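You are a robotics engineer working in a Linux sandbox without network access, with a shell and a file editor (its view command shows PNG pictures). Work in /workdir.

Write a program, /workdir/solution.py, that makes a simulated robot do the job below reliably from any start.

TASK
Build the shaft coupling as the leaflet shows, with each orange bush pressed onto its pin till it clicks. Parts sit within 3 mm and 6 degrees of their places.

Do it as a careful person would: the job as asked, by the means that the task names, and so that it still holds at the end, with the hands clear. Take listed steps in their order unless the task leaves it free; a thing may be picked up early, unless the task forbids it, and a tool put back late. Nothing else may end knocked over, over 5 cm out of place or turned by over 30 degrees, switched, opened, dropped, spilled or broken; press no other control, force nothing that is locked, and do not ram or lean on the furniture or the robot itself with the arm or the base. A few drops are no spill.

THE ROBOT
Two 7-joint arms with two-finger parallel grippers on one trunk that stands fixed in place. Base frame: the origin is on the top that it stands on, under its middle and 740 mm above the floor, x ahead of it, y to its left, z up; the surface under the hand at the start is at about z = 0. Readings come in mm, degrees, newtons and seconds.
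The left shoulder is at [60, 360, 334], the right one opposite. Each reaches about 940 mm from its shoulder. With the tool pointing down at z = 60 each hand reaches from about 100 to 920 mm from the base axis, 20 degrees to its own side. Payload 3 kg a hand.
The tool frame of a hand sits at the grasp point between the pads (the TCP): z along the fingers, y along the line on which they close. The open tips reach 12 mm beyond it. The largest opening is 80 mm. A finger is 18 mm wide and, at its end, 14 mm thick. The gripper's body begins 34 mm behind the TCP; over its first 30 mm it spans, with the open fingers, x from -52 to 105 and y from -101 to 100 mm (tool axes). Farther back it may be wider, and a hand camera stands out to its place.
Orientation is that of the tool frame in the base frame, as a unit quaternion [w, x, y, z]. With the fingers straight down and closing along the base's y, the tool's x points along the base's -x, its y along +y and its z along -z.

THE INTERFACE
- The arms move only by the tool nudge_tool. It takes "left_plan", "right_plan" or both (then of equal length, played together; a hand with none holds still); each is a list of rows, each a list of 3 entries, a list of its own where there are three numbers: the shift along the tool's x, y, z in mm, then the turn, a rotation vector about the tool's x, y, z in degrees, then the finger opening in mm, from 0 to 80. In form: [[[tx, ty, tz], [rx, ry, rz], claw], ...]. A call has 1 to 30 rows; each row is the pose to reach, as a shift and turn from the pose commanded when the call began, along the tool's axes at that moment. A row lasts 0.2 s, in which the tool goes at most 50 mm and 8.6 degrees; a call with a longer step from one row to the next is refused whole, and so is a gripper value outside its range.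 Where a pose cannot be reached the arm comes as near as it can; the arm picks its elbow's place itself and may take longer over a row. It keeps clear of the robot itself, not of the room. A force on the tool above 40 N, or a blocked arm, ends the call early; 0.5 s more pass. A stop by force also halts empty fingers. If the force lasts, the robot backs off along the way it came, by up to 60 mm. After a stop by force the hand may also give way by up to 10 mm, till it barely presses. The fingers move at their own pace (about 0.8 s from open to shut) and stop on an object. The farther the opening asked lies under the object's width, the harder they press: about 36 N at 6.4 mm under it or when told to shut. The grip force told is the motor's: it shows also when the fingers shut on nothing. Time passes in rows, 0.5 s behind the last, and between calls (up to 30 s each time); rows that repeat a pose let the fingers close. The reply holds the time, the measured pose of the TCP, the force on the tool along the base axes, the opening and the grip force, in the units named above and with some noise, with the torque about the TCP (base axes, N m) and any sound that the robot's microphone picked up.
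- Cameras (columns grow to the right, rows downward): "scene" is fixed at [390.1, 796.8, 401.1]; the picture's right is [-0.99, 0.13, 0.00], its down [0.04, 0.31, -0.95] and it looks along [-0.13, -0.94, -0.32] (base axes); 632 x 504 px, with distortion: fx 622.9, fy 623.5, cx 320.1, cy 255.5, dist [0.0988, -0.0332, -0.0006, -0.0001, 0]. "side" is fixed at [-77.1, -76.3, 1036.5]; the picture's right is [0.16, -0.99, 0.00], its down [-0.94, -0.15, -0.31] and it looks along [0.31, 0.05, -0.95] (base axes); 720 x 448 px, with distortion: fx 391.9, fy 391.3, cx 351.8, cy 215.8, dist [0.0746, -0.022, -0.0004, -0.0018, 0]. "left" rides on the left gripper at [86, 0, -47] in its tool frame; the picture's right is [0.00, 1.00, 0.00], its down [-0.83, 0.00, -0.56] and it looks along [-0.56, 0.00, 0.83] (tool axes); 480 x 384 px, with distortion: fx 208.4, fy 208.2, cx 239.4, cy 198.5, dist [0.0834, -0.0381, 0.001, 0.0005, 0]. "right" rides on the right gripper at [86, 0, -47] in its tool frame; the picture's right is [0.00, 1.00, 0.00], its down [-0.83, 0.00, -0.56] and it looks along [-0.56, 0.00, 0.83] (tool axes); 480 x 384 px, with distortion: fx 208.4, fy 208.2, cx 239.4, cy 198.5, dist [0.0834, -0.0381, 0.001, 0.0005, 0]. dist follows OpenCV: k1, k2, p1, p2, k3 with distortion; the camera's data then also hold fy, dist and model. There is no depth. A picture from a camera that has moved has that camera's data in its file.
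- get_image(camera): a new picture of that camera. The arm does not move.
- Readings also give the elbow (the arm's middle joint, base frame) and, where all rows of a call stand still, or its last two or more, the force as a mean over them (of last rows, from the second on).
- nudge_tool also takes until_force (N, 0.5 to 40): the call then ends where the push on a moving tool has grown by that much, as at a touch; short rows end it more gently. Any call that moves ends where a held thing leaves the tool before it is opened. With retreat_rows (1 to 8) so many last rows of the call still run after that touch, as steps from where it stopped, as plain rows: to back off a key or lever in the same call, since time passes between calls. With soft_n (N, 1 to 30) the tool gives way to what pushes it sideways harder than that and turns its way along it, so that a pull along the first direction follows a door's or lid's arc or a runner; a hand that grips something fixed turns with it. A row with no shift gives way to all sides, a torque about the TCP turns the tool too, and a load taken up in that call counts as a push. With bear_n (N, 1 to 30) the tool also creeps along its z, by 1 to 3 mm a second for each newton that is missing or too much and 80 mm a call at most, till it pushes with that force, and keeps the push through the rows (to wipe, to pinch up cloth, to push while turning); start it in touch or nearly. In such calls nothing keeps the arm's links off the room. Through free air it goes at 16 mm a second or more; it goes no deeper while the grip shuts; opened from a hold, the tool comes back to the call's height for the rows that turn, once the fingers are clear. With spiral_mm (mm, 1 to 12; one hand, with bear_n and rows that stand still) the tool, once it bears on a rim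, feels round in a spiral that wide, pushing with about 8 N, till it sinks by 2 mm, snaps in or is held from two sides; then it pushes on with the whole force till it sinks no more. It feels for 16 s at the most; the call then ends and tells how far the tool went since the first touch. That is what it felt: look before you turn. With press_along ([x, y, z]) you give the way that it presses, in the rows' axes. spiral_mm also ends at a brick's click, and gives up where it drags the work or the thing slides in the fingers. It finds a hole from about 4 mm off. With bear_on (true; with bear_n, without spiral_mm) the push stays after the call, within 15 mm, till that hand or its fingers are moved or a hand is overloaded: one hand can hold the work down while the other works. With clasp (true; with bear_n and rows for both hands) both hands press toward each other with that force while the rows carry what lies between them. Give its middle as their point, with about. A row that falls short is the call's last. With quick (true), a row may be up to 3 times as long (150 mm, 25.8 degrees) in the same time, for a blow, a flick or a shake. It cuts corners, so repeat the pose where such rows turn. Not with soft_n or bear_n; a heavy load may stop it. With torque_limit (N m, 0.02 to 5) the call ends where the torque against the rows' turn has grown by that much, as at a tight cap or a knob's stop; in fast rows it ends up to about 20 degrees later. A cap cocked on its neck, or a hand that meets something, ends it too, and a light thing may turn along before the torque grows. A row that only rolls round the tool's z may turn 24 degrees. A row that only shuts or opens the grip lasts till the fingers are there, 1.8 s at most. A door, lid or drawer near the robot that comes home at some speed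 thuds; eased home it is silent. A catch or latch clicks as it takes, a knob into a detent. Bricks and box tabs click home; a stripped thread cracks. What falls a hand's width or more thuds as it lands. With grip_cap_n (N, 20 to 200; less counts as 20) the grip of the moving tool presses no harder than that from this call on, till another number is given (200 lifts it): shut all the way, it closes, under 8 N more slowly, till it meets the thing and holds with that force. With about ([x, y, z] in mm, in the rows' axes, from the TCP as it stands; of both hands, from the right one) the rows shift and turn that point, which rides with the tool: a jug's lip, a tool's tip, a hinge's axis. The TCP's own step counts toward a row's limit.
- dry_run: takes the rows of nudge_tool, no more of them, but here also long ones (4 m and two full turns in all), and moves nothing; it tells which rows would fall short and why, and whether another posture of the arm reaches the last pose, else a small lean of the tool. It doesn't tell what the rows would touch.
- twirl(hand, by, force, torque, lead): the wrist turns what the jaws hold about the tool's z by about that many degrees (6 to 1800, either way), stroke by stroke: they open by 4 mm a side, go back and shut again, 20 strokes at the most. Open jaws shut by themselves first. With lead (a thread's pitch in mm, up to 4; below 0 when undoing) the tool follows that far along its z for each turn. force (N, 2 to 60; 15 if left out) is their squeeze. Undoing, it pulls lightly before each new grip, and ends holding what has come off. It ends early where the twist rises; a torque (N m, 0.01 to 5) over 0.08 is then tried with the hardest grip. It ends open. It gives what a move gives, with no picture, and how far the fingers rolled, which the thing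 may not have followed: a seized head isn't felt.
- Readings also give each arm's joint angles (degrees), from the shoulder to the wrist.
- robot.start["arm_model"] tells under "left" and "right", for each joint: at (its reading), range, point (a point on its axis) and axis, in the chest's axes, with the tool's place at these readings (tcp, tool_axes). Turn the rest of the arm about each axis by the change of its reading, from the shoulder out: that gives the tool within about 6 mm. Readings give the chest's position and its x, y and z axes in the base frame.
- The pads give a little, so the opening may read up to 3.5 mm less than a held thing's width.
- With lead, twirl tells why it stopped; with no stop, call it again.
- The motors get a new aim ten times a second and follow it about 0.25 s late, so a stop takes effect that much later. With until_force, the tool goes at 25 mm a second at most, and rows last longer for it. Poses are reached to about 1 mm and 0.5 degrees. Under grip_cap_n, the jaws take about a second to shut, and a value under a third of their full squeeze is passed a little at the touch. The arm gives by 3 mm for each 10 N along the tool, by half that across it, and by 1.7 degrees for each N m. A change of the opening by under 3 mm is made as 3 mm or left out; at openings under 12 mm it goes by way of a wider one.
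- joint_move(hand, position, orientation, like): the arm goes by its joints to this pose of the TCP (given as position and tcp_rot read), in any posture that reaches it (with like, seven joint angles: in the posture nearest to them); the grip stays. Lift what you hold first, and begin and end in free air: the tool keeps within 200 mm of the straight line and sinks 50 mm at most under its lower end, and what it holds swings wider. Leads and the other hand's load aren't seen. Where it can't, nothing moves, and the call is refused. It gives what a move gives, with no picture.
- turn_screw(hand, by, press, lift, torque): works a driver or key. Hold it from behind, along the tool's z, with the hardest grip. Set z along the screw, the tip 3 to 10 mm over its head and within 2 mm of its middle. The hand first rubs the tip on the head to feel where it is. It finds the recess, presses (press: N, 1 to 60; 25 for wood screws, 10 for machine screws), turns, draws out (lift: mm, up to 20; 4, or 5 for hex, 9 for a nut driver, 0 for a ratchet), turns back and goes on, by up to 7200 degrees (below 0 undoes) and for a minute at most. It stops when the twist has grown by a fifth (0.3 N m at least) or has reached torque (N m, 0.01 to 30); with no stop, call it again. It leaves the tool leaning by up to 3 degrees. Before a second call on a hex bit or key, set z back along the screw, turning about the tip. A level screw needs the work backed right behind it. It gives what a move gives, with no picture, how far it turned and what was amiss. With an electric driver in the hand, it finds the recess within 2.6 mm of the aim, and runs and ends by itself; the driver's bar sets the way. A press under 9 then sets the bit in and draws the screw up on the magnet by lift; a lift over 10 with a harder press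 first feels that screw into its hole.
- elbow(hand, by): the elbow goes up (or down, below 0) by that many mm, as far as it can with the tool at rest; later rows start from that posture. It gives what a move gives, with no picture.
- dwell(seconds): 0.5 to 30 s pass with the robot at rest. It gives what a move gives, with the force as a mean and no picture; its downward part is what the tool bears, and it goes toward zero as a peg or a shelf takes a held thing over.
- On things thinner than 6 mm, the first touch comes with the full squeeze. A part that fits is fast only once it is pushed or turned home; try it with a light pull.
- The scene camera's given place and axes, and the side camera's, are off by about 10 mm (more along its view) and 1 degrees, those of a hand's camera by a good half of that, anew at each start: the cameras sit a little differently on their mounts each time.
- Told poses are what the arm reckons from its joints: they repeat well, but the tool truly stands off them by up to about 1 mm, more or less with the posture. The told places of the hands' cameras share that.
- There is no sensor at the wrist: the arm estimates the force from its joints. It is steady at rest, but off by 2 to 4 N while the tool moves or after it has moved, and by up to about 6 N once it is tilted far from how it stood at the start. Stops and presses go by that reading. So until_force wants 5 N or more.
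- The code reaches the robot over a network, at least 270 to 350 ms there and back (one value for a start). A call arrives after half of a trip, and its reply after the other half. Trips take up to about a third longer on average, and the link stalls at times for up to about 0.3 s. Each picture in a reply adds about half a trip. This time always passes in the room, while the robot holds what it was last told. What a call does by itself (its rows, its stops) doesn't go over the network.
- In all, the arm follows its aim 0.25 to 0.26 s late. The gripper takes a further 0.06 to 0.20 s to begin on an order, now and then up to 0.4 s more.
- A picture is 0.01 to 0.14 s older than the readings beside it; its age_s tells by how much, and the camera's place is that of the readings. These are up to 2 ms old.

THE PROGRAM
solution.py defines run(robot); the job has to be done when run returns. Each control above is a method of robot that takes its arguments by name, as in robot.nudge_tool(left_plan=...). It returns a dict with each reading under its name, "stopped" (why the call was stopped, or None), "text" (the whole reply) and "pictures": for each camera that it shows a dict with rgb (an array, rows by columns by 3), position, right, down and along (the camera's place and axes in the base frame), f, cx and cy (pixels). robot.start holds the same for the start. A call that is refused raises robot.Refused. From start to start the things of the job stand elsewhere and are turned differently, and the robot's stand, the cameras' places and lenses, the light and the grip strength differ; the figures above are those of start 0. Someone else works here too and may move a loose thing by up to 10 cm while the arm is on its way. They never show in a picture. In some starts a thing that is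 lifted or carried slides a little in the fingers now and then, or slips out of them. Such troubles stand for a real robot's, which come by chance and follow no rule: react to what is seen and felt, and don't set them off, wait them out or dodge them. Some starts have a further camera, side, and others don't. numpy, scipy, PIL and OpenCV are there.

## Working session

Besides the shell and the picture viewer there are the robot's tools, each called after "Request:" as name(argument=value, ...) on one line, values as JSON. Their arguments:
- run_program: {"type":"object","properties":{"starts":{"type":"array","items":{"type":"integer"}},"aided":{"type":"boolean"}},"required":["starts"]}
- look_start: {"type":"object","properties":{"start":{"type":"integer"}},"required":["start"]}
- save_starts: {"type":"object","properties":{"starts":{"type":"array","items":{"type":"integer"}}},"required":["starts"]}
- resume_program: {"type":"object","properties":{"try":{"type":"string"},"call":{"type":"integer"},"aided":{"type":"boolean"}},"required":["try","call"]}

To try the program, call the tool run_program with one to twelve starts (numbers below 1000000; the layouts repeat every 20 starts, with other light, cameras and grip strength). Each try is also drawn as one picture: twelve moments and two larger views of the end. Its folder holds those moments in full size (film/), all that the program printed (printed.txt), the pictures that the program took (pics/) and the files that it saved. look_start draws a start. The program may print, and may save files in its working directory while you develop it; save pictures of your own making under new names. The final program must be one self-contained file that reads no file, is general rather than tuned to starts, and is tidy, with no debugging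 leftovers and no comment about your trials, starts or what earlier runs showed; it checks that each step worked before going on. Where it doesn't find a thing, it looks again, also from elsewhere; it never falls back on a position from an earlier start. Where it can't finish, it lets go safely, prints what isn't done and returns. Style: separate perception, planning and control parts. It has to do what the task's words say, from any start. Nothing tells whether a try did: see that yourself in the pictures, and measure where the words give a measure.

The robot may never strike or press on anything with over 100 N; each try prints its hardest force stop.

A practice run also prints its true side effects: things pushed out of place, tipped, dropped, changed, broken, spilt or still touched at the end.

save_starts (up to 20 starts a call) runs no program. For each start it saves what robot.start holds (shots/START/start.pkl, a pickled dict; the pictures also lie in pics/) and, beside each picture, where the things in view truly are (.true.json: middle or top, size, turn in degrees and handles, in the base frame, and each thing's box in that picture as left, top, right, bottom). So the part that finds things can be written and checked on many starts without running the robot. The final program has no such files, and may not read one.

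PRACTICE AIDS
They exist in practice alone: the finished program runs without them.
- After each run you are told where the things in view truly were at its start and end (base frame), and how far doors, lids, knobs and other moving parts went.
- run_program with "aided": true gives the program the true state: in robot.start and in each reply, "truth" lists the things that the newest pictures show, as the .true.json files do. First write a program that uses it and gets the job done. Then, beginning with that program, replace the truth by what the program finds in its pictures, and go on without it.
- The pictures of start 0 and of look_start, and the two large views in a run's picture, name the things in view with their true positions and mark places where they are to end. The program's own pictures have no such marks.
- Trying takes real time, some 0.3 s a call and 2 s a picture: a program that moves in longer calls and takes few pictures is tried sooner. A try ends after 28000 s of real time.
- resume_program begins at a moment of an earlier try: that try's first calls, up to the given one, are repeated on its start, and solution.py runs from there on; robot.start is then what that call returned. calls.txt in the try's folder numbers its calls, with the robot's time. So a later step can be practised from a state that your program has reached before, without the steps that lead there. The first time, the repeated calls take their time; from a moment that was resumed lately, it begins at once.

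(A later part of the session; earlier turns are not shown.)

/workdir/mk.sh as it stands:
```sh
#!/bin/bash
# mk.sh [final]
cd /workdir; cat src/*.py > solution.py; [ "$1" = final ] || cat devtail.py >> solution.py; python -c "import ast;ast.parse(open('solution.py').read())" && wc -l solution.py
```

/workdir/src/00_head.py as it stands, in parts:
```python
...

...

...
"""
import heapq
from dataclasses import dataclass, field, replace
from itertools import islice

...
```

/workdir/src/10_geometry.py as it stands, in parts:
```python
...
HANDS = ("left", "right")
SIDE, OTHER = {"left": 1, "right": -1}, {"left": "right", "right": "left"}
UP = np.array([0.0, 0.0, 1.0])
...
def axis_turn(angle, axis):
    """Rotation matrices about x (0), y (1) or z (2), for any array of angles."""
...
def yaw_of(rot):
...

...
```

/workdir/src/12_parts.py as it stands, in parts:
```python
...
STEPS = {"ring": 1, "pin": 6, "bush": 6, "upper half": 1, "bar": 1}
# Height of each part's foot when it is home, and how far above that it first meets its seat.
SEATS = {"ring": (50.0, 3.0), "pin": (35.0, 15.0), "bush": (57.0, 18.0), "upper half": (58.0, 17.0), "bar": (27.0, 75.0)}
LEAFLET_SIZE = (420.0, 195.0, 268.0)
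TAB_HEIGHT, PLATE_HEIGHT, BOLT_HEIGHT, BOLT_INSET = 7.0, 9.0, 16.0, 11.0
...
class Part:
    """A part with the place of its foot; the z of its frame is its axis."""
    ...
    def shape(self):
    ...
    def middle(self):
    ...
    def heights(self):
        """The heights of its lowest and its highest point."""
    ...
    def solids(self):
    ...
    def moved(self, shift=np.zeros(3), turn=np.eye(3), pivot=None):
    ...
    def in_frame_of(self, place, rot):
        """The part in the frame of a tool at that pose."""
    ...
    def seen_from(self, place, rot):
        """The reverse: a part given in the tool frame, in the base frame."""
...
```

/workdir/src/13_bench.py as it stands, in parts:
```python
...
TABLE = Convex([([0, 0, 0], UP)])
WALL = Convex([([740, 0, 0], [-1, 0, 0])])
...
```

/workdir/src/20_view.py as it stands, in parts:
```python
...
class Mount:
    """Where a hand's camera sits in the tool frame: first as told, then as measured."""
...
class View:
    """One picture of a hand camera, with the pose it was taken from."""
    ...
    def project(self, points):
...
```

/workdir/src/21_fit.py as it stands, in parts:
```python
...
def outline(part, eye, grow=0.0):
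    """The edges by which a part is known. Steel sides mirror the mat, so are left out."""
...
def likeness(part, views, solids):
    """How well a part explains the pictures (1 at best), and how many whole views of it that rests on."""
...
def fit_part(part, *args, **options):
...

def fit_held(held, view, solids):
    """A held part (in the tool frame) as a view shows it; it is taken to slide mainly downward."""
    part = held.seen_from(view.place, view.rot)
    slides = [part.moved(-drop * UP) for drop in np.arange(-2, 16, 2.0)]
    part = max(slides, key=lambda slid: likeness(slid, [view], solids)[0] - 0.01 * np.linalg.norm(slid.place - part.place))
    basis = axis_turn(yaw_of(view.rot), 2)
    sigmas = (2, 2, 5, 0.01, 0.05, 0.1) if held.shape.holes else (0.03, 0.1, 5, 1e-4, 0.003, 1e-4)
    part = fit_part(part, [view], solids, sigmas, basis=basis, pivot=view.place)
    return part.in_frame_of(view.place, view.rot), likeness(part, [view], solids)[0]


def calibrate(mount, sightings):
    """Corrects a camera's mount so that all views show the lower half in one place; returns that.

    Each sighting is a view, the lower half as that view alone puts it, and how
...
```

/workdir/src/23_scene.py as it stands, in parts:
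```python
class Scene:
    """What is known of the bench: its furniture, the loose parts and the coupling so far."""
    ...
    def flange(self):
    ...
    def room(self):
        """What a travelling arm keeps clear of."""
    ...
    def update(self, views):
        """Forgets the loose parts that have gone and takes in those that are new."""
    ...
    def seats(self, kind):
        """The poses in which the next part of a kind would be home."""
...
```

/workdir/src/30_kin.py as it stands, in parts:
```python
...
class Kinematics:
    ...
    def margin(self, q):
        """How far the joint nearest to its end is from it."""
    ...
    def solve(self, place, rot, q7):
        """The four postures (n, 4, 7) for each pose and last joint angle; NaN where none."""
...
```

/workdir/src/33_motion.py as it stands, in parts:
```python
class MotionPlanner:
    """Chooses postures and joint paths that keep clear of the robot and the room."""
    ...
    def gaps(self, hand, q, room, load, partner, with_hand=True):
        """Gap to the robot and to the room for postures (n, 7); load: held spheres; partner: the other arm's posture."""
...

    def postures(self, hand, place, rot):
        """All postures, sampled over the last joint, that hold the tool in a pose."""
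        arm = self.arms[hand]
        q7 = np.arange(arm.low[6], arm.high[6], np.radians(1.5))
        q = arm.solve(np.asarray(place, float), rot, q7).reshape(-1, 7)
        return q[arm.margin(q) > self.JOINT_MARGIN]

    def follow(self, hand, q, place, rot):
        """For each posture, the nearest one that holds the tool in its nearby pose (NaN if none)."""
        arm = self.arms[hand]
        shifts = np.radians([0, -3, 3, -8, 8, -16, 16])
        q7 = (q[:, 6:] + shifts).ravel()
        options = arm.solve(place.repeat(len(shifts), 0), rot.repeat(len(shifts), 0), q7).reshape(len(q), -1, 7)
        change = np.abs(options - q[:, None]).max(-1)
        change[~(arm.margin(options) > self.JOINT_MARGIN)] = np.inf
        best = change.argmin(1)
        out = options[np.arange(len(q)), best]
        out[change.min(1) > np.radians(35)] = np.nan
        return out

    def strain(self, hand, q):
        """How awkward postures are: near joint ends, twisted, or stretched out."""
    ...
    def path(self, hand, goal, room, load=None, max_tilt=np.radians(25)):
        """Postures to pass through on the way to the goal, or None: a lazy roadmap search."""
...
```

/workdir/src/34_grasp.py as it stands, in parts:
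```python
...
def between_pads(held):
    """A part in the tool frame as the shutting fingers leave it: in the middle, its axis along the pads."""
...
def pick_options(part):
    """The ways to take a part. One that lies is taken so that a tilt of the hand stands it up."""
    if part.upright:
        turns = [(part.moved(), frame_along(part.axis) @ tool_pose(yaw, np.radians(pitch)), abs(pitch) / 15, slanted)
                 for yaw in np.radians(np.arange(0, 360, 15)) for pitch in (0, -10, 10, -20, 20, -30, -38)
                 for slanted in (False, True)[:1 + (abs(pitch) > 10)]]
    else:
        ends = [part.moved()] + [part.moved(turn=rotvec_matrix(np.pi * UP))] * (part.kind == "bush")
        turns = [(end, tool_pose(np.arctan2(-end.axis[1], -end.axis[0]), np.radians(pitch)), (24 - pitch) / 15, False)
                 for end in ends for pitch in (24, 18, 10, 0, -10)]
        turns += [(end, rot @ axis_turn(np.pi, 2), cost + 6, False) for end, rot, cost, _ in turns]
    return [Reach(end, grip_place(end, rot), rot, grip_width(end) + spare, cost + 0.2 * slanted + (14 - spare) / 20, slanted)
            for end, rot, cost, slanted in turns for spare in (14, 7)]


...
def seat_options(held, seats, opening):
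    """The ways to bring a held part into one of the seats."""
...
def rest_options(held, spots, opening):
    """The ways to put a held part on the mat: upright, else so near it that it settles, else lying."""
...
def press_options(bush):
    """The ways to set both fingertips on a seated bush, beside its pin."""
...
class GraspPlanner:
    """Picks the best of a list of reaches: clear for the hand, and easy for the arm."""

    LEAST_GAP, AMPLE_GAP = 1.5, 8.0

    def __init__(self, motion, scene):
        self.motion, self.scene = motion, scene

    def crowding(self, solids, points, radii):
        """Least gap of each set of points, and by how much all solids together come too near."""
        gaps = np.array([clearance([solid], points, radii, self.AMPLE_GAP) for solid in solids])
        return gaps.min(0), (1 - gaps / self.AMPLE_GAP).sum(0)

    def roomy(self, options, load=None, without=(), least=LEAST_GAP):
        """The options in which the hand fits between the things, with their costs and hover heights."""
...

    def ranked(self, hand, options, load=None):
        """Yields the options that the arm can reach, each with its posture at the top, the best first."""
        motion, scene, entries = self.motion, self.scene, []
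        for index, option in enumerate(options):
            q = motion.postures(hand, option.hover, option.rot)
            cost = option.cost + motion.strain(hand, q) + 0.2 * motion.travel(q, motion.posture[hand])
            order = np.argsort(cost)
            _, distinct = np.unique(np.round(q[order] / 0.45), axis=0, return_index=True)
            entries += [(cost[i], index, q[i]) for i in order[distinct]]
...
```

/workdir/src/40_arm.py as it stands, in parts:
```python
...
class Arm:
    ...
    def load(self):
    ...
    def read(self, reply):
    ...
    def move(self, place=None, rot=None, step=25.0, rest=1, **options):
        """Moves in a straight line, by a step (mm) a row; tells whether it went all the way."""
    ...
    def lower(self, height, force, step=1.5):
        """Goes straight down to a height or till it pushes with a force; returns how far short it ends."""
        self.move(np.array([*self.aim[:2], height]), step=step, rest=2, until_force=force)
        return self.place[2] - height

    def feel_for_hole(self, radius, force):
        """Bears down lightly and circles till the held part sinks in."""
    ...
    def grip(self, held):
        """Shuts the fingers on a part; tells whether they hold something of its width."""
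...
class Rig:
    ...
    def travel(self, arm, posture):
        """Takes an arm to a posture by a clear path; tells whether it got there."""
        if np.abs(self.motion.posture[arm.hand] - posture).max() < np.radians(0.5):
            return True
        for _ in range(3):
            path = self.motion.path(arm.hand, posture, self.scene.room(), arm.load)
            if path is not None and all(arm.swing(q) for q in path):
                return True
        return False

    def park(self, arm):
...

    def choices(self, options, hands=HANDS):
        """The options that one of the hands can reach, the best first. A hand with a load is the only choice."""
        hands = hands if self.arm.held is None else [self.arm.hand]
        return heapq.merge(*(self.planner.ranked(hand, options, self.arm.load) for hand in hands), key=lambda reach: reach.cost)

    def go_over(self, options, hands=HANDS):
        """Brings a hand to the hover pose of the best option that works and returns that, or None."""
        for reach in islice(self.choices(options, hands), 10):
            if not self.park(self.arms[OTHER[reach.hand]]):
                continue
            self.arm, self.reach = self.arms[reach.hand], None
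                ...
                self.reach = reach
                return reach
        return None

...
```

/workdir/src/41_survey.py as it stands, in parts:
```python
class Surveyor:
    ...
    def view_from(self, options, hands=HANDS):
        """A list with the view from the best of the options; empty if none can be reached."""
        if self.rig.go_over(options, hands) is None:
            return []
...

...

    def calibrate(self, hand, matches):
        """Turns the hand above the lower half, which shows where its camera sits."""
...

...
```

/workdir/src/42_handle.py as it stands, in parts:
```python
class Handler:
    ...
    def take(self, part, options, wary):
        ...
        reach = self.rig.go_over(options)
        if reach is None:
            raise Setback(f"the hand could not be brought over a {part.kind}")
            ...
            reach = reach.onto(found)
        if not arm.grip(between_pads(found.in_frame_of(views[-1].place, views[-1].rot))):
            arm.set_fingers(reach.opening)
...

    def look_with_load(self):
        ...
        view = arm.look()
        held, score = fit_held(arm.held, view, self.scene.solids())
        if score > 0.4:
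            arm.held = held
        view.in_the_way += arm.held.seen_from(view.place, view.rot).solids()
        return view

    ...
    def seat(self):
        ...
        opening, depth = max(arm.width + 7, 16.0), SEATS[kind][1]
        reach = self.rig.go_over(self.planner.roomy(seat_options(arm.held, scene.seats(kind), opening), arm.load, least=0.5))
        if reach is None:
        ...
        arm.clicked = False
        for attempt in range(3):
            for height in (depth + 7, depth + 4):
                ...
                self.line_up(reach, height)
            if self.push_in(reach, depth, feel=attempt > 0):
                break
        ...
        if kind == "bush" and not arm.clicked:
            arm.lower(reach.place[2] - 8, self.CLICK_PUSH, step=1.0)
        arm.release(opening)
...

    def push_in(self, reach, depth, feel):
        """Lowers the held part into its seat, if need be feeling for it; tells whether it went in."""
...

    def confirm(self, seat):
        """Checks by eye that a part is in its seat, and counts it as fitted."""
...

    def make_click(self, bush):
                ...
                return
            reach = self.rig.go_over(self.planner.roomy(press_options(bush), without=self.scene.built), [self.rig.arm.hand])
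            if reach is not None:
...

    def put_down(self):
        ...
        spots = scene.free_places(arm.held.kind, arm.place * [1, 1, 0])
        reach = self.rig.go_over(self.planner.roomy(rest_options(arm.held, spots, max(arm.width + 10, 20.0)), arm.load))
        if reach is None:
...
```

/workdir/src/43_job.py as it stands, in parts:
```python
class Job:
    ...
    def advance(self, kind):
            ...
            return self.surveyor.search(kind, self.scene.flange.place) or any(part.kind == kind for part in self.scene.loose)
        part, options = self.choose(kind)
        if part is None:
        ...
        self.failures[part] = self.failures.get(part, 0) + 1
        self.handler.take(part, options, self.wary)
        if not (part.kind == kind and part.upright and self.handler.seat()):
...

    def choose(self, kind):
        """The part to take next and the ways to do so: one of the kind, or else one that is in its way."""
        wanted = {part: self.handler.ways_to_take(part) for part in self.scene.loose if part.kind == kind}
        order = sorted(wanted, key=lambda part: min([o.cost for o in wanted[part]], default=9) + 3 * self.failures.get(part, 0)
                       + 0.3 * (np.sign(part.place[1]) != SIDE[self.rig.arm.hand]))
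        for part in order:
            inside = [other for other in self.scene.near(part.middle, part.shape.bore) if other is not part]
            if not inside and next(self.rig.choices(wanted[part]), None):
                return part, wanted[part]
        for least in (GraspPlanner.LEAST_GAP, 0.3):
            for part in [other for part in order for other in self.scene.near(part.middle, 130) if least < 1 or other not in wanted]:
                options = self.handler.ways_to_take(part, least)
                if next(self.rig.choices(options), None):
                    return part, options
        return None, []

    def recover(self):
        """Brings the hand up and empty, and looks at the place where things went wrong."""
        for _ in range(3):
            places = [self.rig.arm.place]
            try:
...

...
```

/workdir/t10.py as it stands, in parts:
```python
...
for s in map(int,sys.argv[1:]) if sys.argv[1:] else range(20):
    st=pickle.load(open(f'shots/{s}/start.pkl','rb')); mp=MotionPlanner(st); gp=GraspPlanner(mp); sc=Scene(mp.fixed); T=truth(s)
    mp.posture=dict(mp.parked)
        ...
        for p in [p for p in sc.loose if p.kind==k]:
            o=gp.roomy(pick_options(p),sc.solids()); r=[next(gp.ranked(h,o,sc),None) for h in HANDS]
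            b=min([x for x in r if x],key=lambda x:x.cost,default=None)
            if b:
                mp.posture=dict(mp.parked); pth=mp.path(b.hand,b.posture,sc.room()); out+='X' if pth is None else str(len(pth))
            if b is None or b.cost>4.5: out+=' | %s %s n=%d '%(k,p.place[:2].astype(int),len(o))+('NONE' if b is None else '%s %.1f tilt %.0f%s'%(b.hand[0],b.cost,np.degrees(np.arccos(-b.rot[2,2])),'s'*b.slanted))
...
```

```bash
cd /workdir; python - <<'E'
s=open('src/00_head.py').read()
s=s.replace("import heapq\n","").replace("from itertools import islice","from itertools import chain, islice")
open('src/00_head.py','w').write(s)

s=open('src/33_motion.py').read()
a=s.index("    def postures("); b=s.index("    def follow(")
s=s[:a]+'''    def postures(self, hand, places, rots):
        """All postures, sampled over the last joint, that hold the tool in the poses, each with its pose's index."""
        arm = self.arms[hand]
        q7 = np.arange(arm.low[6], arm.high[6], np.radians(1.5))
        index = np.arange(len(places)).repeat(len(q7))
        q = arm.solve(places[index], rots[index], np.tile(q7, len(places))).reshape(-1, 7)
        inside = arm.margin(q) > self.JOINT_MARGIN
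        return q[inside], index.repeat(4)[inside]

'''+s[b:]
open('src/33_motion.py','w').write(s)

s=open('src/34_grasp.py').read()
a=s.index("    def ranked(")
s=s[:a]+'''    def reachable(self, hand, options, load):
        """The options that an arm can reach, each with its best posture at the top and that posture's cost added."""
        motion, partner = self.motion, self.motion.parked[OTHER[hand]]
        hovers, places, rots = (np.array([getattr(o, name) for o in options]) for name in ("hover", "place", "rot"))
        q, index = motion.postures(hand, hovers, rots)
        cost = motion.strain(hand, q) + 0.2 * motion.travel(q, motion.posture[hand])
        order = np.argsort(cost)
        distinct = order[np.unique(np.c_[index, np.round(q / 0.45)][order], axis=0, return_index=True)[1]]
        q, index, cost = q[distinct], index[distinct], cost[distinct]
        if len(q) == 0:
            return []
        robot, free = motion.gaps(hand, q, self.scene.room(), load, partner)
        good = (robot > motion.ROBOT_GAP) & (free > motion.ROOM_GAP)
        lower, things = q, [TABLE, WALL] + self.scene.things()
        for share in (0.33, 0.67, 1.0):
            q, index, cost, robot, lower = (values[good] for values in (q, index, cost, robot, lower))
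            if len(q) == 0:
                return []
            lower = motion.follow(hand, lower, (hovers + share * (places - hovers))[index], rots[index])
            good = np.isfinite(lower[:, 0])
            lower[~good] = q[~good]
            near, free = motion.gaps(hand, lower, things, None, partner, with_hand=False)
            good &= (near > motion.ROBOT_GAP - 4) & (free > motion.ROOM_GAP)
            robot = np.minimum(robot, near)
        cost = cost + np.maximum(45 - robot, 0) / 25 + np.maximum(motion.strain(hand, lower) - motion.strain(hand, q), 0)
        best = {index[k]: k for k in np.flatnonzero(good)[np.argsort(-cost[good])]}
        return [replace(options[i], hand=hand, posture=q[k], cost=options[i].cost + cost[k]) for i, k in best.items()]

    def ranked(self, options, hands, load=None, **room):
        """Yields the options that work for one of the hands, the best first. Plainer ones are examined first."""
        options, found = sorted(options, key=lambda option: option.cost), []
        for start in range(0, len(options), self.BATCH):
            batch, later = options[start:start + self.BATCH], options[start + self.BATCH:]
            batch = batch if batch[0].part is None else self.roomy(batch, load, **room)
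            found += [reach for hand in hands if batch for reach in self.reachable(hand, batch, load)]
            found.sort(key=lambda reach: reach.cost)
            while found and (not later or found[0].cost < later[0].cost + 0.4):
                yield found.pop(0)
'''
s=s.replace("    LEAST_GAP, AMPLE_GAP = 1.5, 8.0\n","    LEAST_GAP, AMPLE_GAP, BATCH = 1.5, 8.0, 48\n")
s=s.replace("cost + 0.2 * slanted + (14 - spare) / 20, slanted)","cost + 0.2 * slanted + (14 - spare) / 40, slanted)")
open('src/34_grasp.py','w').write(s)

s=open('src/40_arm.py').read()
a=s.index("    def choices("); b=s.index("            if not self.park(")
s=s[:a]+'''    def choices(self, options, hands=HANDS, **room):
        """The options that work, the best first. A hand with a load is the only one that may go."""
        return self.planner.ranked(options, hands if self.arm.held is None else [self.arm.hand], self.arm.load, **room)

    def go_over(self, choices):
        """Brings a hand to the hover pose of the first choice that it gets to and returns that, or None."""
        for reach in islice(choices, 10):
'''+s[b:]
open('src/40_arm.py','w').write(s)

s=open('src/41_survey.py').read()
s=s.replace("self.rig.go_over(options, hands)","self.rig.go_over(self.rig.choices(options, hands))")
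open('src/41_survey.py','w').write(s)

s=open('src/21_fit.py').read()
a=s.index("def fit_held"); b=s.index("def calibrate")
s=s[:a]+'''def fit_held(held, view, solids):
    """A held part (in the tool frame) as a view shows it; it is taken to slide mainly downward."""
    def score(part):
        return likeness(part, [view], solids)[0]

    before = held.seen_from(view.place, view.rot)
    slid = max((before.moved(-drop * UP) for drop in np.arange(-4, 16.0)), key=score)
    part = slid if score(slid) > max(score(before) + 0.12, 0.5) else before
    if held.shape.holes:
        part = fit_part(part, [view], solids, (2, 2, 0.1, 0.01, 0.05, 0.1), basis=axis_turn(yaw_of(view.rot), 2), pivot=view.place)
    return part.in_frame_of(view.place, view.rot)


'''+s[b:]
open('src/21_fit.py','w').write(s)

s=open('src/42_handle.py').read()
a=s.index("    TOUCH,"); b=s.index("        if reach is None:")
s=s[:a]+'''    TOUCH, ENTRY_PUSH, SEAT_PUSH, CLICK_PUSH, FINGER_PUSH = 8.0, 6.5, 9.0, 24.0, 30.0

    def __init__(self, rig):
        self.rig, self.scene, self.planner = rig, rig.scene, rig.planner

    def take(self, part, choices, wary):
        """Picks a loose part up. If wary, any change on the bench near it is a setback."""
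        reach = self.rig.go_over(choices)
'''+s[b:]
s=s.replace('''        if not arm.grip(between_pads(''','''        if abs(found.heights[0]) < 2.5:
            found = found.moved(-found.heights[0] * UP)
        if not arm.grip(between_pads(''')
s=s.replace('''        held, score = fit_held(arm.held, view, self.scene.solids())
        if score > 0.4:
            arm.held = held
''','''        arm.held = fit_held(arm.held, view, self.scene.solids())
''')
s=s.replace("self.rig.go_over(self.planner.roomy(seat_options(arm.held, scene.seats(kind), opening), arm.load, least=0.5))","self.rig.go_over(self.rig.choices(seat_options(arm.held, scene.seats(kind), opening), least=0.5))")
s=s.replace("self.rig.go_over(self.planner.roomy(press_options(bush), without=self.scene.built), [self.rig.arm.hand])","self.rig.go_over(self.rig.choices(press_options(bush), [self.rig.arm.hand], without=self.scene.built))")
s=s.replace("self.rig.go_over(self.planner.roomy(rest_options(arm.held, spots, max(arm.width + 10, 20.0)), arm.load))","self.rig.go_over(self.rig.choices(rest_options(arm.held, spots, max(arm.width + 10, 20.0))))")
s=s.replace("self.push_in(reach, depth, feel=attempt > 0)","self.push_in(reach)").replace("for attempt in range(3):","for _ in range(3):")
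a=s.index("    def push_in("); b=s.index("    def confirm(")
s=s[:a]+'''    def push_in(self, reach):
        """Lowers the held part into its seat, feeling for the way where it catches; tells whether it went in."""
        arm, (_, depth, slack) = self.rig.arm, SEATS[reach.part.kind]
        home = reach.place[2] - self.scene.flange.place[2]
        if arm.lower(home + depth - 5, self.ENTRY_PUSH, step=0.8):
            arm.lower(home + 6, self.SEAT_PUSH, step=2.5) if depth > 30 else None
            arm.lower(home - 6, self.SEAT_PUSH)
        for _ in range(2):
            if arm.place[2] - home > slack:
                arm.feel_for_hole(3.0, self.SEAT_PUSH)
        return arm.place[2] - home <= slack

'''+s[b:]
s=s.replace('''            arm.lower(home + 6, self.SEAT_PUSH, step=2.5) if depth > 30 else None
''','')
s=s.replace("arm.lower(reach.place[2] - 8, self.CLICK_PUSH, step=1.0)","arm.lower(arm.place[2] - 10, self.CLICK_PUSH, step=1.0)")
open('src/42_handle.py','w').write(s)

s=open('src/40_arm.py').read()
s=s.replace('''force; returns how far short it ends."""
        self.move(np.array([*self.aim[:2], height]), step=step, rest=2, until_force=force)
        return self.place[2] - height
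''','''force; tells whether it went all the way."""
        return self.move(np.array([*self.aim[:2], height]), step=step, until_force=force)
''')
open('src/40_arm.py','w').write(s)

s=open('src/12_parts.py').read()
a=s.index("# Height of each part's foot"); b=s.index("LEAFLET_SIZE")
s=s[:a]+'''# Height of each part's foot when it is home, how far above that it first meets its seat,
# and within how much of home a light push has to end for the part to be in.
SEATS = {"ring": (50.0, 3.0, 1.6), "pin": (35.0, 15.0, 6.0), "bush": (57.0, 18.0, 7.0),
         "upper half": (58.0, 17.0, 3.5), "bar": (27.0, 75.0, 9.0)}
'''+s[b:]
open('src/12_parts.py','w').write(s)

s=open('src/43_job.py').read()
a=s.index("    def choose("); b=s.index("    def recover(")
s=s[:a]+'''    def choose(self, kind):
        """The part to take next and the ways to do so: one of the kind, or else one that is in its way."""
        wanted = sorted((part for part in self.scene.loose if part.kind == kind), key=self.difficulty)
        free = [part for part in wanted if len(self.scene.near(part.middle, max(part.shape.bore, 1))) == 1]
        in_the_way = [other for part in wanted for other in self.scene.near(part.middle, 130) if other not in wanted]
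        for least in (GraspPlanner.LEAST_GAP, 0.3):
            for part in free + in_the_way:
                choices = self.rig.choices(pick_options(part), without=[part], least=least)
                first = next(choices, None)
                if first is not None:
                    return part, chain([first], choices)
        return None, []

    def difficulty(self, part):
        """Low for a part with room around it, on the working hand's side, that has not been tried in vain."""
        plainest = sorted(pick_options(part), key=lambda option: option.cost)[:24]
        crowding = min((option.cost for option in self.rig.planner.roomy(plainest, without=[part])), default=9)
        return crowding + 3 * self.failures.get(part, 0) + 0.3 * (np.sign(part.place[1]) != SIDE[self.rig.arm.hand])

'''+s[b:]
s=s.replace("part, options = self.choose(kind)","part, choices = self.choose(kind)").replace("self.handler.take(part, options, self.wary)","self.handler.take(part, choices, self.wary)")
open('src/43_job.py','w').write(s)

s=open('t10.py').read()
s=s.replace("gp=GraspPlanner(mp); sc=Scene(mp.fixed);","sc=Scene(mp.fixed); gp=GraspPlanner(mp,sc);").replace("o=gp.roomy(pick_options(p),sc.solids()); r=[next(gp.ranked(h,o,sc),None) for h in HANDS]","o=pick_options(p); r=[next(gp.ranked(o,HANDS,without=[p]),None)]").replace("mp.posture=dict(mp.parked); pth=mp.path(b.hand,b.posture,sc.room()); out+='X' if pth is None else str(len(pth))","pass")
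open('t10.py','w').write(s)
E
export OMP_NUM_THREADS=1 OPENBLAS_NUM_THREADS=1; (python t10.py 0 2 4 > v/a.txt 2>&1 & python t10.py 1 3 > v/b.txt 2>&1; wait); cat v/a.txt v/b.txt
cat >> dev.py <<'E'
class Run:
    """A logged try: R=Run(dir); R.view(i), R.scene(i), R.held(i)."""
    def __init__(s,d):
        d=glob.glob('runs/'+d+'*')[0] if not d.startswith('runs') else d
        L=pickle.load(open(d+'/views.pkl','rb')); s.V=L['views']; s.M={}
        for h,m in L['mounts'].items(): s.M[h]=Mount.__new__(Mount); s.M[h].__dict__.update(m)
        s.mp=MotionPlanner(pickle.load(open('shots/0/start.pkl','rb'))); s.mp.posture=dict(s.mp.parked)
    def view(s,i):
        e=s.V[i]; pic=dict(e['pic']); pic['rgb']=cv2.imdecode(pic['rgb'],1); v=View(pic,s.M[e['hand']],e['place'],e['width']); v.rgb=pic['rgb']; v.truth=e['truth']; v.who=e['who']; return v
    def held(s,i): return s.V[i]['held'] and Part(*s.V[i]['held'])
    def scene(s,i):
        e=s.V[i]; sc=Scene(s.mp.fixed); sc.built=[Part(*p) for p in e['built']]; sc.loose=[Part(*p) for p in e['loose']]
        def mk(n,d): c=globals()[n]; o=c.__new__(c); o.__dict__.update(d); return o
        sc.furniture=[mk(*f) for f in e['furniture']]; sc.leaflet=e['leaflet'] and mk('Convex',e['leaflet']); return sc
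def draw(im,v,p,c=(0,0,255),k=1):
    for u in v.project(outline(p,v.eye)[0]): cv2.circle(im,tuple(int(round(a)) for a in (u+.5)*k-.5),1,c,-1)
    return im
def true_of(v,p):
    N={'ring':'brass','bush':'orange','upper half':'upper','bar':'line','pin':'drive','lower half':'lower'}
    return min((t for t in v.truth or [] if t['name'].startswith(N[p.kind])),key=lambda t:np.linalg.norm(t['centre']-p.middle),default=None)
E
cat > t14.py <<'E'
exec(open('dev.py').read())
R=Run(sys.argv[1])
for i,e in enumerate(R.V):
    if e['who'].startswith('look_with'):
        v=R.view(i); h=R.held(i); sc=R.scene(i); p=h.seen_from(v.place,v.rot); t=true_of(v,p)
        L=[likeness(p.moved(-d*UP),[v],sc.solids())[0] for d in range(-6,9,2)]
        print(i,h.kind,'true drop %.1f'%(p.middle[2]-t['centre'][2]),np.array(L),'-> %.1f'%(fit_held(h,v,sc.solids()).place[2]-h.place[2]))
E
python t14.py 012
```

```text
0 10s 
2 11s 
4 13s  | ring [119 -10] n=528 NONE
1 9s 
3 14s 
23 ring true drop 1.6 [0.55 0.57 0.88 1.   1.   0.82 0.47 0.17] -> 0.0
24 ring true drop 1.9 [ 0.47  0.55  0.81  1.    1.    0.94  0.47 -0.31] -> 0.0
29 pin true drop 0.9 [0.65 0.71 1.   1.   1.   0.98 0.67 0.61] -> 0.0
30 pin true drop 1.0 [0.46 0.5  0.75 0.85 0.96 0.92 0.73 0.68] -> 0.0
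35 pin true drop -0.0 [0.66 0.96 1.   1.   1.   0.84 0.64 0.58] -> 0.0
36 pin true drop 2.1 [0.43 0.45 0.77 0.82 0.96 1.   0.85 0.77] -> 4.0
41 pin true drop 0.5 [0.54 0.72 0.83 0.81 0.82 0.6  0.42 0.34] -> 0.0
42 pin true drop 0.8 [0.2  0.53 0.47 0.56 0.63 0.73 0.63 0.6 ] -> 4.0
47 pin true drop 0.9 [0.66 0.78 1.   1.   1.   0.97 0.71 0.66] -> 0.0
48 pin true drop 0.3 [0.48 0.54 0.72 0.75 0.79 0.9  0.79 0.75] -> 4.0
53 pin true drop 1.1 [0.67 0.77 1.   1.   1.   0.89 0.66 0.59] -> 0.0
54 pin true drop 1.4 [0.45 0.53 0.76 0.79 0.84 0.88 0.8  0.73] -> 0.0
59 pin true drop 1.0 [0.8  1.   1.   0.97 0.95 0.81 0.61 0.54] -> -0.0
60 pin true drop 1.2 [0.42 0.55 0.79 0.85 0.98 0.85 0.77 0.71] -> 3.0
65 bush true drop -0.2 [0.46 0.74 0.98 1.   1.   0.41 0.32 0.33] -> -0.0
66 bush true drop 1.2 [0.2  0.55 0.94 0.97 1.   0.85 0.36 0.37] -> -0.0
71 bush true drop -0.4 [0.46 0.8  0.97 0.95 0.98 0.46 0.36 0.34] -> -0.0
72 bush true drop -0.1 [0.54 0.95 0.97 0.97 0.97 0.36 0.36 0.31] -> -0.0
73 bush true drop 1.0 [0.21 0.58 0.97 0.99 0.98 0.85 0.37 0.37] -> -0.0
78 bush true drop 0.7 [0.41 0.75 0.99 0.98 1.   0.67 0.31 0.3 ] -> 0.0
79 bush true drop 0.3 [0.33 0.67 1.   1.   1.   0.88 0.31 0.29] -> 0.0
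80 bush true drop 0.3 [0.34 0.65 1.   1.   0.99 0.84 0.29 0.33] -> 0.0
85 bush true drop 0.8 [0.16 0.55 0.98 0.97 0.95 0.38 0.13 0.17] -> -0.0
86 bush true drop 1.0 [0.18 0.55 0.98 0.98 0.98 0.63 0.29 0.3 ] -> 0.0
91 bush true drop 2.0 [0.4  0.52 0.95 0.99 1.   0.58 0.31 0.29] -> -0.0
92 bush true drop 1.1 [0.25 0.52 0.92 0.98 1.   0.8  0.32 0.31] -> -0.0
93 bush true drop 0.2 [0.52 0.86 0.95 0.97 0.81 0.28 0.32 0.29] -> -0.0
98 bush true drop 1.4 [0.29 0.75 0.91 0.77 0.81 0.25 0.05 0.12] -> -3.0
99 bush true drop 1.0 [0.14 0.52 0.99 1.   0.99 0.79 0.36 0.33] -> -0.0
100 bush true drop 1.3 [0.19 0.58 1.   1.   1.   0.81 0.32 0.31] -> -0.0
105 upper half true drop 1.1 [0.19 0.28 0.68 0.79 0.66 0.38 0.21 0.11] -> 0.0
106 upper half true drop 1.1 [0.13 0.21 0.64 0.9  0.69 0.38 0.16 0.03] -> -0.0
117 bar true drop 3.8 [0.21 0.41 0.55 0.72 0.79 0.83 0.87 0.67] -> 5.0
118 bar true drop 1.7 [0.39 0.58 0.65 0.81 0.83 0.86 0.63 0.47] -> 0.0
```

```bash
cd /workdir; python - <<'E'
s=open('src/21_fit.py').read()
a=s.index("    def score(part):\n        return likeness(part, [view], solids)[0]"); b=s.index("    if held.shape.holes:\n        part = fit_part")
s=s[:a]+'''    part, drops = held.seen_from(view.place, view.rot), np.arange(-6, 16.0)
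    scores = np.array([likeness(part.moved(-drop * UP), [view], solids)[0] for drop in drops])
    drop = drops[scores > scores.max() - 0.06].mean()
    if abs(drop) > 2.8 and scores.max() > max(scores[drops == 0] + 0.2, 0.5):
        part = part.moved(-drop * UP)
'''+s[b:]
s=s.replace("(2, 2, 0.1, 0.01, 0.05, 0.1)","(2, 2, 0.03, 0.01, 0.05, 0.1)")
open('src/21_fit.py','w').write(s)
E
python t14.py 012 | awk '$NF!="0.0" && $NF!="-0.0"'; ./mk.sh
```

```text
98 bush true drop 1.4 [0.29 0.75 0.91 0.77 0.81 0.25 0.05 0.12] -> -3.0
1987 solution.py
```

Request:
run_program(starts=[23,24,25,38], aided=true)

```text
start 23: the program ran to its end; ended at 1550 s after 1057 calls; force stops 0; side effects: none; picture: runs/013_start23/film.png
truly, at the start (base frame, mm): brass distance ring middle [315.0, 192.0, 4.0], turned -107.0 degrees; drive pin middle [214.0, 370.0, 20.0], turned 46.0 degrees; drive pin middle [275.0, 380.0, 20.0], turned 168.0 degrees; drive pin middle [220.0, -126.0, 20.0], turned 70.0 degrees; drive pin middle [138.0, 194.0, 20.0], turned -157.0 degrees; drive pin middle [87.0, 36.0, 20.0], turned 61.0 degrees; drive pin middle [371.0, 37.0, 20.0], turned 112.0 degrees; upper coupling half middle [356.0, -305.0, 22.0], turned 144.0 degrees; line-up bar middle [501.0, 304.0, 47.0], turned -70.0 degrees; orange bush middle [178.0, -106.0, 9.0], turned -86.0 degrees; orange bush middle [130.0, -26.0, 9.0], turned 164.0 degrees; orange bush middle [158.0, 112.0, 9.0], turned -38.0 degrees; orange bush middle [113.0, 151.0, 9.0], turned -15.0 degrees; orange bush middle [231.0, 90.0, 9.0], turned -71.0 degrees; orange bush middle [165.0, -330.0, 9.0], turned 143.0 degrees; leaflet middle [507.0, 4.0, 133.0], turned -90.0 degrees
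truly, at the end (base frame, mm): brass distance ring middle [230.0, 11.0, 54.0], turned -77.0 degrees; drive pin middle [230.0, 45.0, 55.0], turned 152.0 degrees; drive pin middle [261.0, 29.0, 55.0], turned -143.0 degrees; drive pin middle [231.0, -25.0, 55.0], turned 10.0 degrees; drive pin middle [200.0, 28.0, 55.0], turned -126.0 degrees; drive pin middle [262.0, -6.0, 55.0], turned 47.0 degrees; drive pin middle [201.0, -7.0, 55.0], turned -5.0 degrees; upper coupling half middle [356.0, -305.0, 22.0], turned 144.0 degrees; line-up bar middle [501.0, 304.0, 47.0], turned -70.0 degrees; orange bush middle [231.0, -25.0, 66.0], turned -87.0 degrees; orange bush middle [130.0, -26.0, 9.0], turned 164.0 degrees; orange bush middle [200.0, 28.0, 66.0], turned -141.0 degrees; orange bush middle [261.0, 29.0, 66.0], turned -14.0 degrees; orange bush middle [262.0, -6.0, 66.0], turned -101.0 degrees; orange bush middle [165.0, -330.0, 9.0], turned 143.0 degrees
Setback: the hand did not get where it was sent.
Setback: the hand could not be brought over a bush.
Setback: the hand could not be brought over a bush.
Setback: the hand could not be brought over a bush.
Setback: the hand could not be brought over a bush.
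Setback: the hand could not be brought over a bush.
Setback: the hand could not be brought over a bush.
Setback: the hand could not be brought over a bush.
Setback: the hand could not be brought over a bush.
Setback: the hand could not be brought over a bush.
Setback: the hand could not be brought over a bush.
Setback: the hand could not be brought over a bush.
Setback: the hand could not be brought over a bush.
Setback: the hand could not be brought over a bush.
Setback: the hand could not be brought over a bush.
Setback: the hand could not be brought over a bush.
Setback: the hand could not be brought over a bush.
Setback: the hand could not be brought over a bush.
Setback: the hand could not be brought over a bush.
Setback: the hand could not be brought over a bush.
Setback: the hand could not be brought over a bush.
Setback: the hand could not be brought over a bush.
Setback: the hand could not be brought over a bush.
Setback: the hand could not be brought over a bush.
Setback: the hand could not be brought over a bush.
Not fitted: 2 x bush, 1 x upper half, 1 x bar
calls 1057 views 163 real 1572 s cpu 326

start 24: the program ran to its end; ended at 6110 s after 2497 calls; force stops 0; side effects: none; picture: runs/013_start24/film.png
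truly, at the start (base frame, mm): brass distance ring middle [119.0, -10.0, 4.0], turned 55.0 degrees; drive pin middle [436.0, 168.0, 20.0], turned -54.0 degrees; drive pin middle [365.0, 120.0, 20.0], turned 55.0 degrees; drive pin middle [256.0, 109.0, 20.0], turned 46.0 degrees; drive pin middle [194.0, 113.0, 20.0], turned -131.0 degrees; drive pin middle [430.0, 315.0, 20.0], turned 127.0 degrees; drive pin middle [389.0, -6.0, 20.0], turned 154.0 degrees; upper coupling half middle [393.0, -286.0, 22.0], turned -116.0 degrees; line-up bar middle [127.0, 77.0, 47.0], turned -37.0 degrees; orange bush middle [93.0, -222.0, 9.0], turned -112.0 degrees; orange bush middle [412.0, -108.0, 9.0], turned -21.0 degrees; orange bush middle [324.0, -72.0, 9.0], turned 41.0 degrees; orange bush middle [380.0, 72.0, 9.0], turned -47.0 degrees; orange bush middle [37.0, -129.0, 9.0], turned -73.0 degrees; orange bush middle [211.0, -136.0, 9.0], turned 136.0 degrees; leaflet middle [578.0, 30.0, 133.0], turned -90.0 degrees
truly, at the end (base frame, mm): brass distance ring middle [280.0, 10.0, 54.0], turned 62.0 degrees; drive pin middle [276.0, 44.0, 55.0], turned 74.0 degrees; drive pin middle [389.0, 5.0, 9.0], turned -155.0 degrees; drive pin middle [253.0, -12.0, 55.0], turned 24.0 degrees; drive pin middle [248.0, 23.0, 55.0], turned 161.0 degrees; drive pin middle [409.0, 265.0, 9.0], turned 159.0 degrees; drive pin middle [308.0, 31.0, 55.0], turned 143.0 degrees; upper coupling half middle [393.0, -286.0, 22.0], turned -116.0 degrees; line-up bar middle [279.0, -120.0, 47.0], turned -22.0 degrees; orange bush middle [93.0, -222.0, 9.0], turned -112.0 degrees; orange bush middle [382.0, -138.0, 9.0], turned -20.0 degrees; orange bush middle [324.0, -72.0, 9.0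], turned 41.0 degrees; orange bush middle [384.0, 163.0, 9.0], turned 0.0 degrees; orange bush middle [37.0, -129.0, 9.0], turned -73.0 degrees; orange bush middle [211.0, -136.0, 9.0], turned 136.0 degrees
Setback: a pin did not stay in its seat.
Setback: the hand did not get where it was sent.
Setback: the hand did not get where it was sent.
Setback: the hand did not get where it was sent.
Setback: the hand did not get where it was sent.
Setback: the hand did not get where it was sent.
Setback: a pin slipped out of the hand.
Setback: the hand did not get where it was sent.
Setback: a pin slipped out of the hand.
Setback: the hand did not get where it was sent.
Setback: the hand did not get where it was sent.
Setback: a bush slipped out of the hand.
Setback: a bush slipped out of the hand.
Setback: a bush slipped out of the hand.
Setback: the fingers missed a bush.
Setback: the fingers missed a bush.
Setback: the fingers missed a bush.
Setback: the fingers missed a bush.
Setback: the fingers missed a bush.
Setback: the fingers missed a bush.
Setback: the fingers missed a bush.
Setback: the fingers missed a bush.
Setback: the fingers missed a bush.
Setback: the fingers missed a bush.
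Setback: the fingers missed a bush.
Not fitted: 3 x pin, 6 x bush, 1 x upper half, 1 x bar
calls 2497 views 702 real 5105 s cpu 917

start 25: the program ran to its end; ended at 840 s after 381 calls; force stops 0; side effects: none; picture: runs/013_start25/film.png
truly, at the start (base frame, mm): brass distance ring middle [342.0, 407.0, 4.0], turned -78.0 degrees; drive pin middle [429.0, 133.0, 20.0], turned -20.0 degrees; drive pin middle [336.0, 406.0, 20.0], turned 172.0 degrees; drive pin middle [339.0, -122.0, 20.0], turned 150.0 degrees; drive pin middle [229.0, 125.0, 20.0], turned 81.0 degrees; drive pin middle [431.0, 375.0, 20.0], turned 8.0 degrees; drive pin middle [472.0, 197.0, 20.0], turned -164.0 degrees; upper coupling half middle [361.0, -314.0, 22.0], turned 154.0 degrees; line-up bar middle [558.0, 324.0, 47.0], turned -131.0 degrees; orange bush middle [434.0, -63.0, 9.0], turned 137.0 degrees; orange bush middle [238.0, -93.0, 9.0], turned 93.0 degrees; orange bush middle [341.0, -75.0, 9.0], turned 122.0 degrees; orange bush middle [244.0, -348.0, 9.0], turned -53.0 degrees; orange bush middle [427.0, 93.0, 9.0], turned 101.0 degrees; orange bush middle [203.0, -36.0, 9.0], turned -69.0 degrees; leaflet middle [618.0, -22.0, 133.0], turned -85.0 degrees
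truly, at the end (base frame, mm): brass distance ring middle [330.0, 10.0, 54.0], turned 86.0 degrees; drive pin middle [298.0, 25.0, 55.0], turned -87.0 degrees; drive pin middle [361.0, -5.0, 55.0], turned -125.0 degrees; drive pin middle [358.0, 29.0, 55.0], turned -160.0 degrees; drive pin middle [301.0, -10.0, 55.0], turned 82.0 degrees; drive pin middle [332.0, -25.0, 55.0], turned -106.0 degrees; drive pin middle [327.0, 45.0, 55.0], turned 139.0 degrees; upper coupling half middle [361.0, -314.0, 22.0], turned 154.0 degrees; line-up bar middle [558.0, 324.0, 47.0], turned -131.0 degrees; orange bush middle [434.0, -63.0, 9.0], turned 137.0 degrees; orange bush middle [238.0, -93.0, 9.0], turned 93.0 degrees; orange bush middle [341.0, -75.0, 9.0], turned 122.0 degrees; orange bush middle [244.0, -348.0, 9.0], turned -53.0 degrees; orange bush middle [427.0, 93.0, 9.0], turned 101.0 degrees; orange bush middle [203.0, -36.0, 9.0], turned -69.0 degrees
truly, parts that move: brown box lid flap turns from 90 (shut) to 0 (open) degrees: 0 at the start, 0 to 0 on the way, 0 at the end
Setback: a pin did not stay in its seat.
Setback: the bench has changed near a pin.
Setback: the bench has changed near a pin.
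Not fitted: 1 x pin, 6 x bush, 1 x upper half, 1 x bar
calls 381 views 124 real 767 s cpu 109

start 38: the program ran to its end; ended at 543 s after 259 calls; force stops 0; side effects: none; picture: runs/013_start38/film.png
truly, at the start (base frame, mm): brass distance ring middle [131.0, 242.0, 4.0], turned -123.0 degrees; drive pin middle [455.0, 20.0, 20.0], turned -29.0 degrees; drive pin middle [416.0, 211.0, 9.0], turned 0.0 degrees; drive pin middle [266.0, -66.0, 20.0], turned 91.0 degrees; drive pin middle [414.0, 104.0, 20.0], turned -136.0 degrees; drive pin middle [247.0, 101.0, 20.0], turned 156.0 degrees; drive pin middle [446.0, -25.0, 20.0], turned 146.0 degrees; upper coupling half middle [318.0, -392.0, 22.0], turned 67.0 degrees; line-up bar middle [394.0, 153.0, 47.0], turned 68.0 degrees; orange bush middle [392.0, -208.0, 9.0], turned 174.0 degrees; orange bush middle [399.0, -72.0, 9.0], turned -116.0 degrees; orange bush middle [215.0, -98.0, 9.0], turned 138.0 degrees; orange bush middle [475.0, 123.0, 9.0], turned 110.0 degrees; orange bush middle [274.0, -160.0, 9.0], turned -179.0 degrees; orange bush middle [346.0, -257.0, 9.0], turned -58.0 degrees; leaflet middle [644.0, 43.0, 133.0], turned -87.0 degrees
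truly, at the end (base frame, mm): brass distance ring middle [330.0, 11.0, 54.0], turned -3.0 degrees; drive pin middle [300.0, 28.0, 55.0], turned 91.0 degrees; drive pin middle [300.0, -7.0, 55.0], turned -21.0 degrees; drive pin middle [330.0, -25.0, 55.0], turned 13.0 degrees; drive pin middle [360.0, -7.0, 55.0], turned -76.0 degrees; drive pin middle [281.0, 91.0, 9.0], turned 108.0 degrees; drive pin middle [360.0, 28.0, 55.0], turned 130.0 degrees; upper coupling half middle [318.0, -392.0, 22.0], turned 67.0 degrees; line-up bar middle [440.0, 21.0, 47.0], turned 38.0 degrees; orange bush middle [392.0, -208.0, 9.0], turned 174.0 degrees; orange bush middle [399.0, -72.0, 9.0], turned -116.0 degrees; orange bush middle [215.0, -98.0, 9.0], turned 138.0 degrees; orange bush middle [475.0, 123.0, 9.0], turned 110.0 degrees; orange bush middle [274.0, -160.0, 9.0], turned -179.0 degrees; orange bush middle [346.0, -257.0, 9.0], turned -58.0 degrees
Setback: a pin slipped out of the hand.
Not fitted: 1 x pin, 6 x bush, 1 x upper half, 1 x bar
calls 259 views 74 real 494 s cpu 64
```

```bash
cd /workdir; L=runs/013_start23/log.txt; grep -n -m1 SETBACK $L; grep -m1 -B7 -A3 SETBACK $L | cut -c1-330; echo; grep dry $L | sed 's/^[0-9]* //' | cut -c1-210 | sed 's/[0-9.]\+ mm/N mm/' | sort | uniq -c | sort -rn | head; grep -c REFUSED $L; grep REFUSED $L | head -3 | cut -c1-300; grep -m3 -B12 "could not be brought" $L | cut -c1-200 | tail -30
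```

```text
176:!!! SETBACK the hand did not get where it was sent
144 jm r take t298 [371.3  37.2 155. ] err [ 0.4  0.3 -0. ] F [0.3, 0.5, 3.4] w 15.8 q [  51    9    1  136    0   34 -188] dq 1 ['head pan, tilt: [4.1, 65.1]']
   REACH ('pin', 'right', array([371.3,  37.2,  37.1]), 'yaw -120 tilt 0 cost 0.1', 22.0, False)
146 go r take t300 [371.3  37.2 155. ] err [ 0.3  0.3 -0.2] F [0.2, 0.6, 3.3] w 22.0  ['head pan, tilt: [4.1, 65.1]']
147 look r take view 44
148 go r take t305 [371.3  36.8  60.1] err [ 0.3 -0.  -0.2] F [-0.3, 0.5, 1.5] w 22.0  ['head pan, tilt: [4.1, 65.1]']
149 look r take view 45
150 go r take t308 [371.2  36.8  37.4] err [ 0.2 -0.2 14.8] F [-2.4, -0.1, 1.3] w 22.0  ['head pan, tilt: [4.1, 65.1]', "stopped in row 6 (right hand): the force on the tool changed by as much as was asked; the commanded pose now lies on the row's line, as far along as t"]
!!! SETBACK the hand did not get where it was sent
151 go r rise<recover t310 [371.3  36.8 155. ] err [ 0.3 -0.  -0.5] F [-0.3, -0.6, 0.4] w 22.0  ['head pan, tilt: [4.1, 65.1]']
152 jm r look_around<recover t316 [341.   33.4 191.1] err [-0.1  0.1 -0.2] F [-0.3, 1.0, 0.4] w 22.0 q [ 56  14   0 120  -2  72  -4] dq 1 ['head pan, tilt: [4.1, 65.1]']
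153 go r look_around<recover t318 [341.   33.4 191.1] err [-0.   0.1 -0.2] F [-0.3, 1.0, 0.5] w 18.9  ['head pan, tilt: [4.1, 65.1]']

     48 dry ["left hand would fall short: row 2, 3, 4 (row 2: the arm would meet the robot's body; short by N mm and 0.0 degrees; no clear posture reaches the last pose from here; it does with the tool turned by [-8
     48 dry ["left hand would fall short: row 2, 3, 4 (row 2: the arm would meet the robot's body; short by N mm and 0.0 degrees; no clear posture reaches the last pose from here; it does with the tool turned by [-1
     48 dry ["left hand would fall short: row 2, 3, 4 (row 2: the arm would meet the robot's body; short by N mm and 0.0 degrees; no clear posture reaches the last pose from here)"]
      1 dry ["right hand would fall short: row 2, 3, 4 (row 2: the arm would meet the robot's body; short by N mm and 0.0 degrees; no clear posture reaches the last pose from here; it does with the tool turned by [8
288
318 joint_move take REFUSED it found no way there; nothing moved
319 joint_move take REFUSED it found no way there; nothing moved
320 joint_move take REFUSED it found no way there; nothing moved
   REACH None
!!! SETBACK the hand could not be brought over a bush
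--
378 joint_move take REFUSED it found no way there; nothing moved
379 joint_move take REFUSED it found no way there; nothing moved
380 joint_move take REFUSED it found no way there; nothing moved
381 joint_move take REFUSED it found no way there; nothing moved
382 joint_move take REFUSED it found no way there; nothing moved
383 joint_move take REFUSED it found no way there; nothing moved
384 joint_move take REFUSED it found no way there; nothing moved
385 joint_move take REFUSED it found no way there; nothing moved
386 joint_move take REFUSED it found no way there; nothing moved
387 joint_move take REFUSED it found no way there; nothing moved
388 joint_move take REFUSED it found no way there; nothing moved
   REACH None
!!! SETBACK the hand could not be brought over a bush
--
408 joint_move take REFUSED it found no way there; nothing moved
409 joint_move take REFUSED it found no way there; nothing moved
410 joint_move take REFUSED it found no way there; nothing moved
411 joint_move take REFUSED it found no way there; nothing moved
412 joint_move take REFUSED it found no way there; nothing moved
413 joint_move take REFUSED it found no way there; nothing moved
414 joint_move take REFUSED it found no way there; nothing moved
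415 joint_move take REFUSED it found no way there; nothing moved
416 joint_move take REFUSED it found no way there; nothing moved
417 joint_move take REFUSED it found no way there; nothing moved
418 joint_move take REFUSED it found no way there; nothing moved
   REACH None
!!! SETBACK the hand could not be brought over a bush
```

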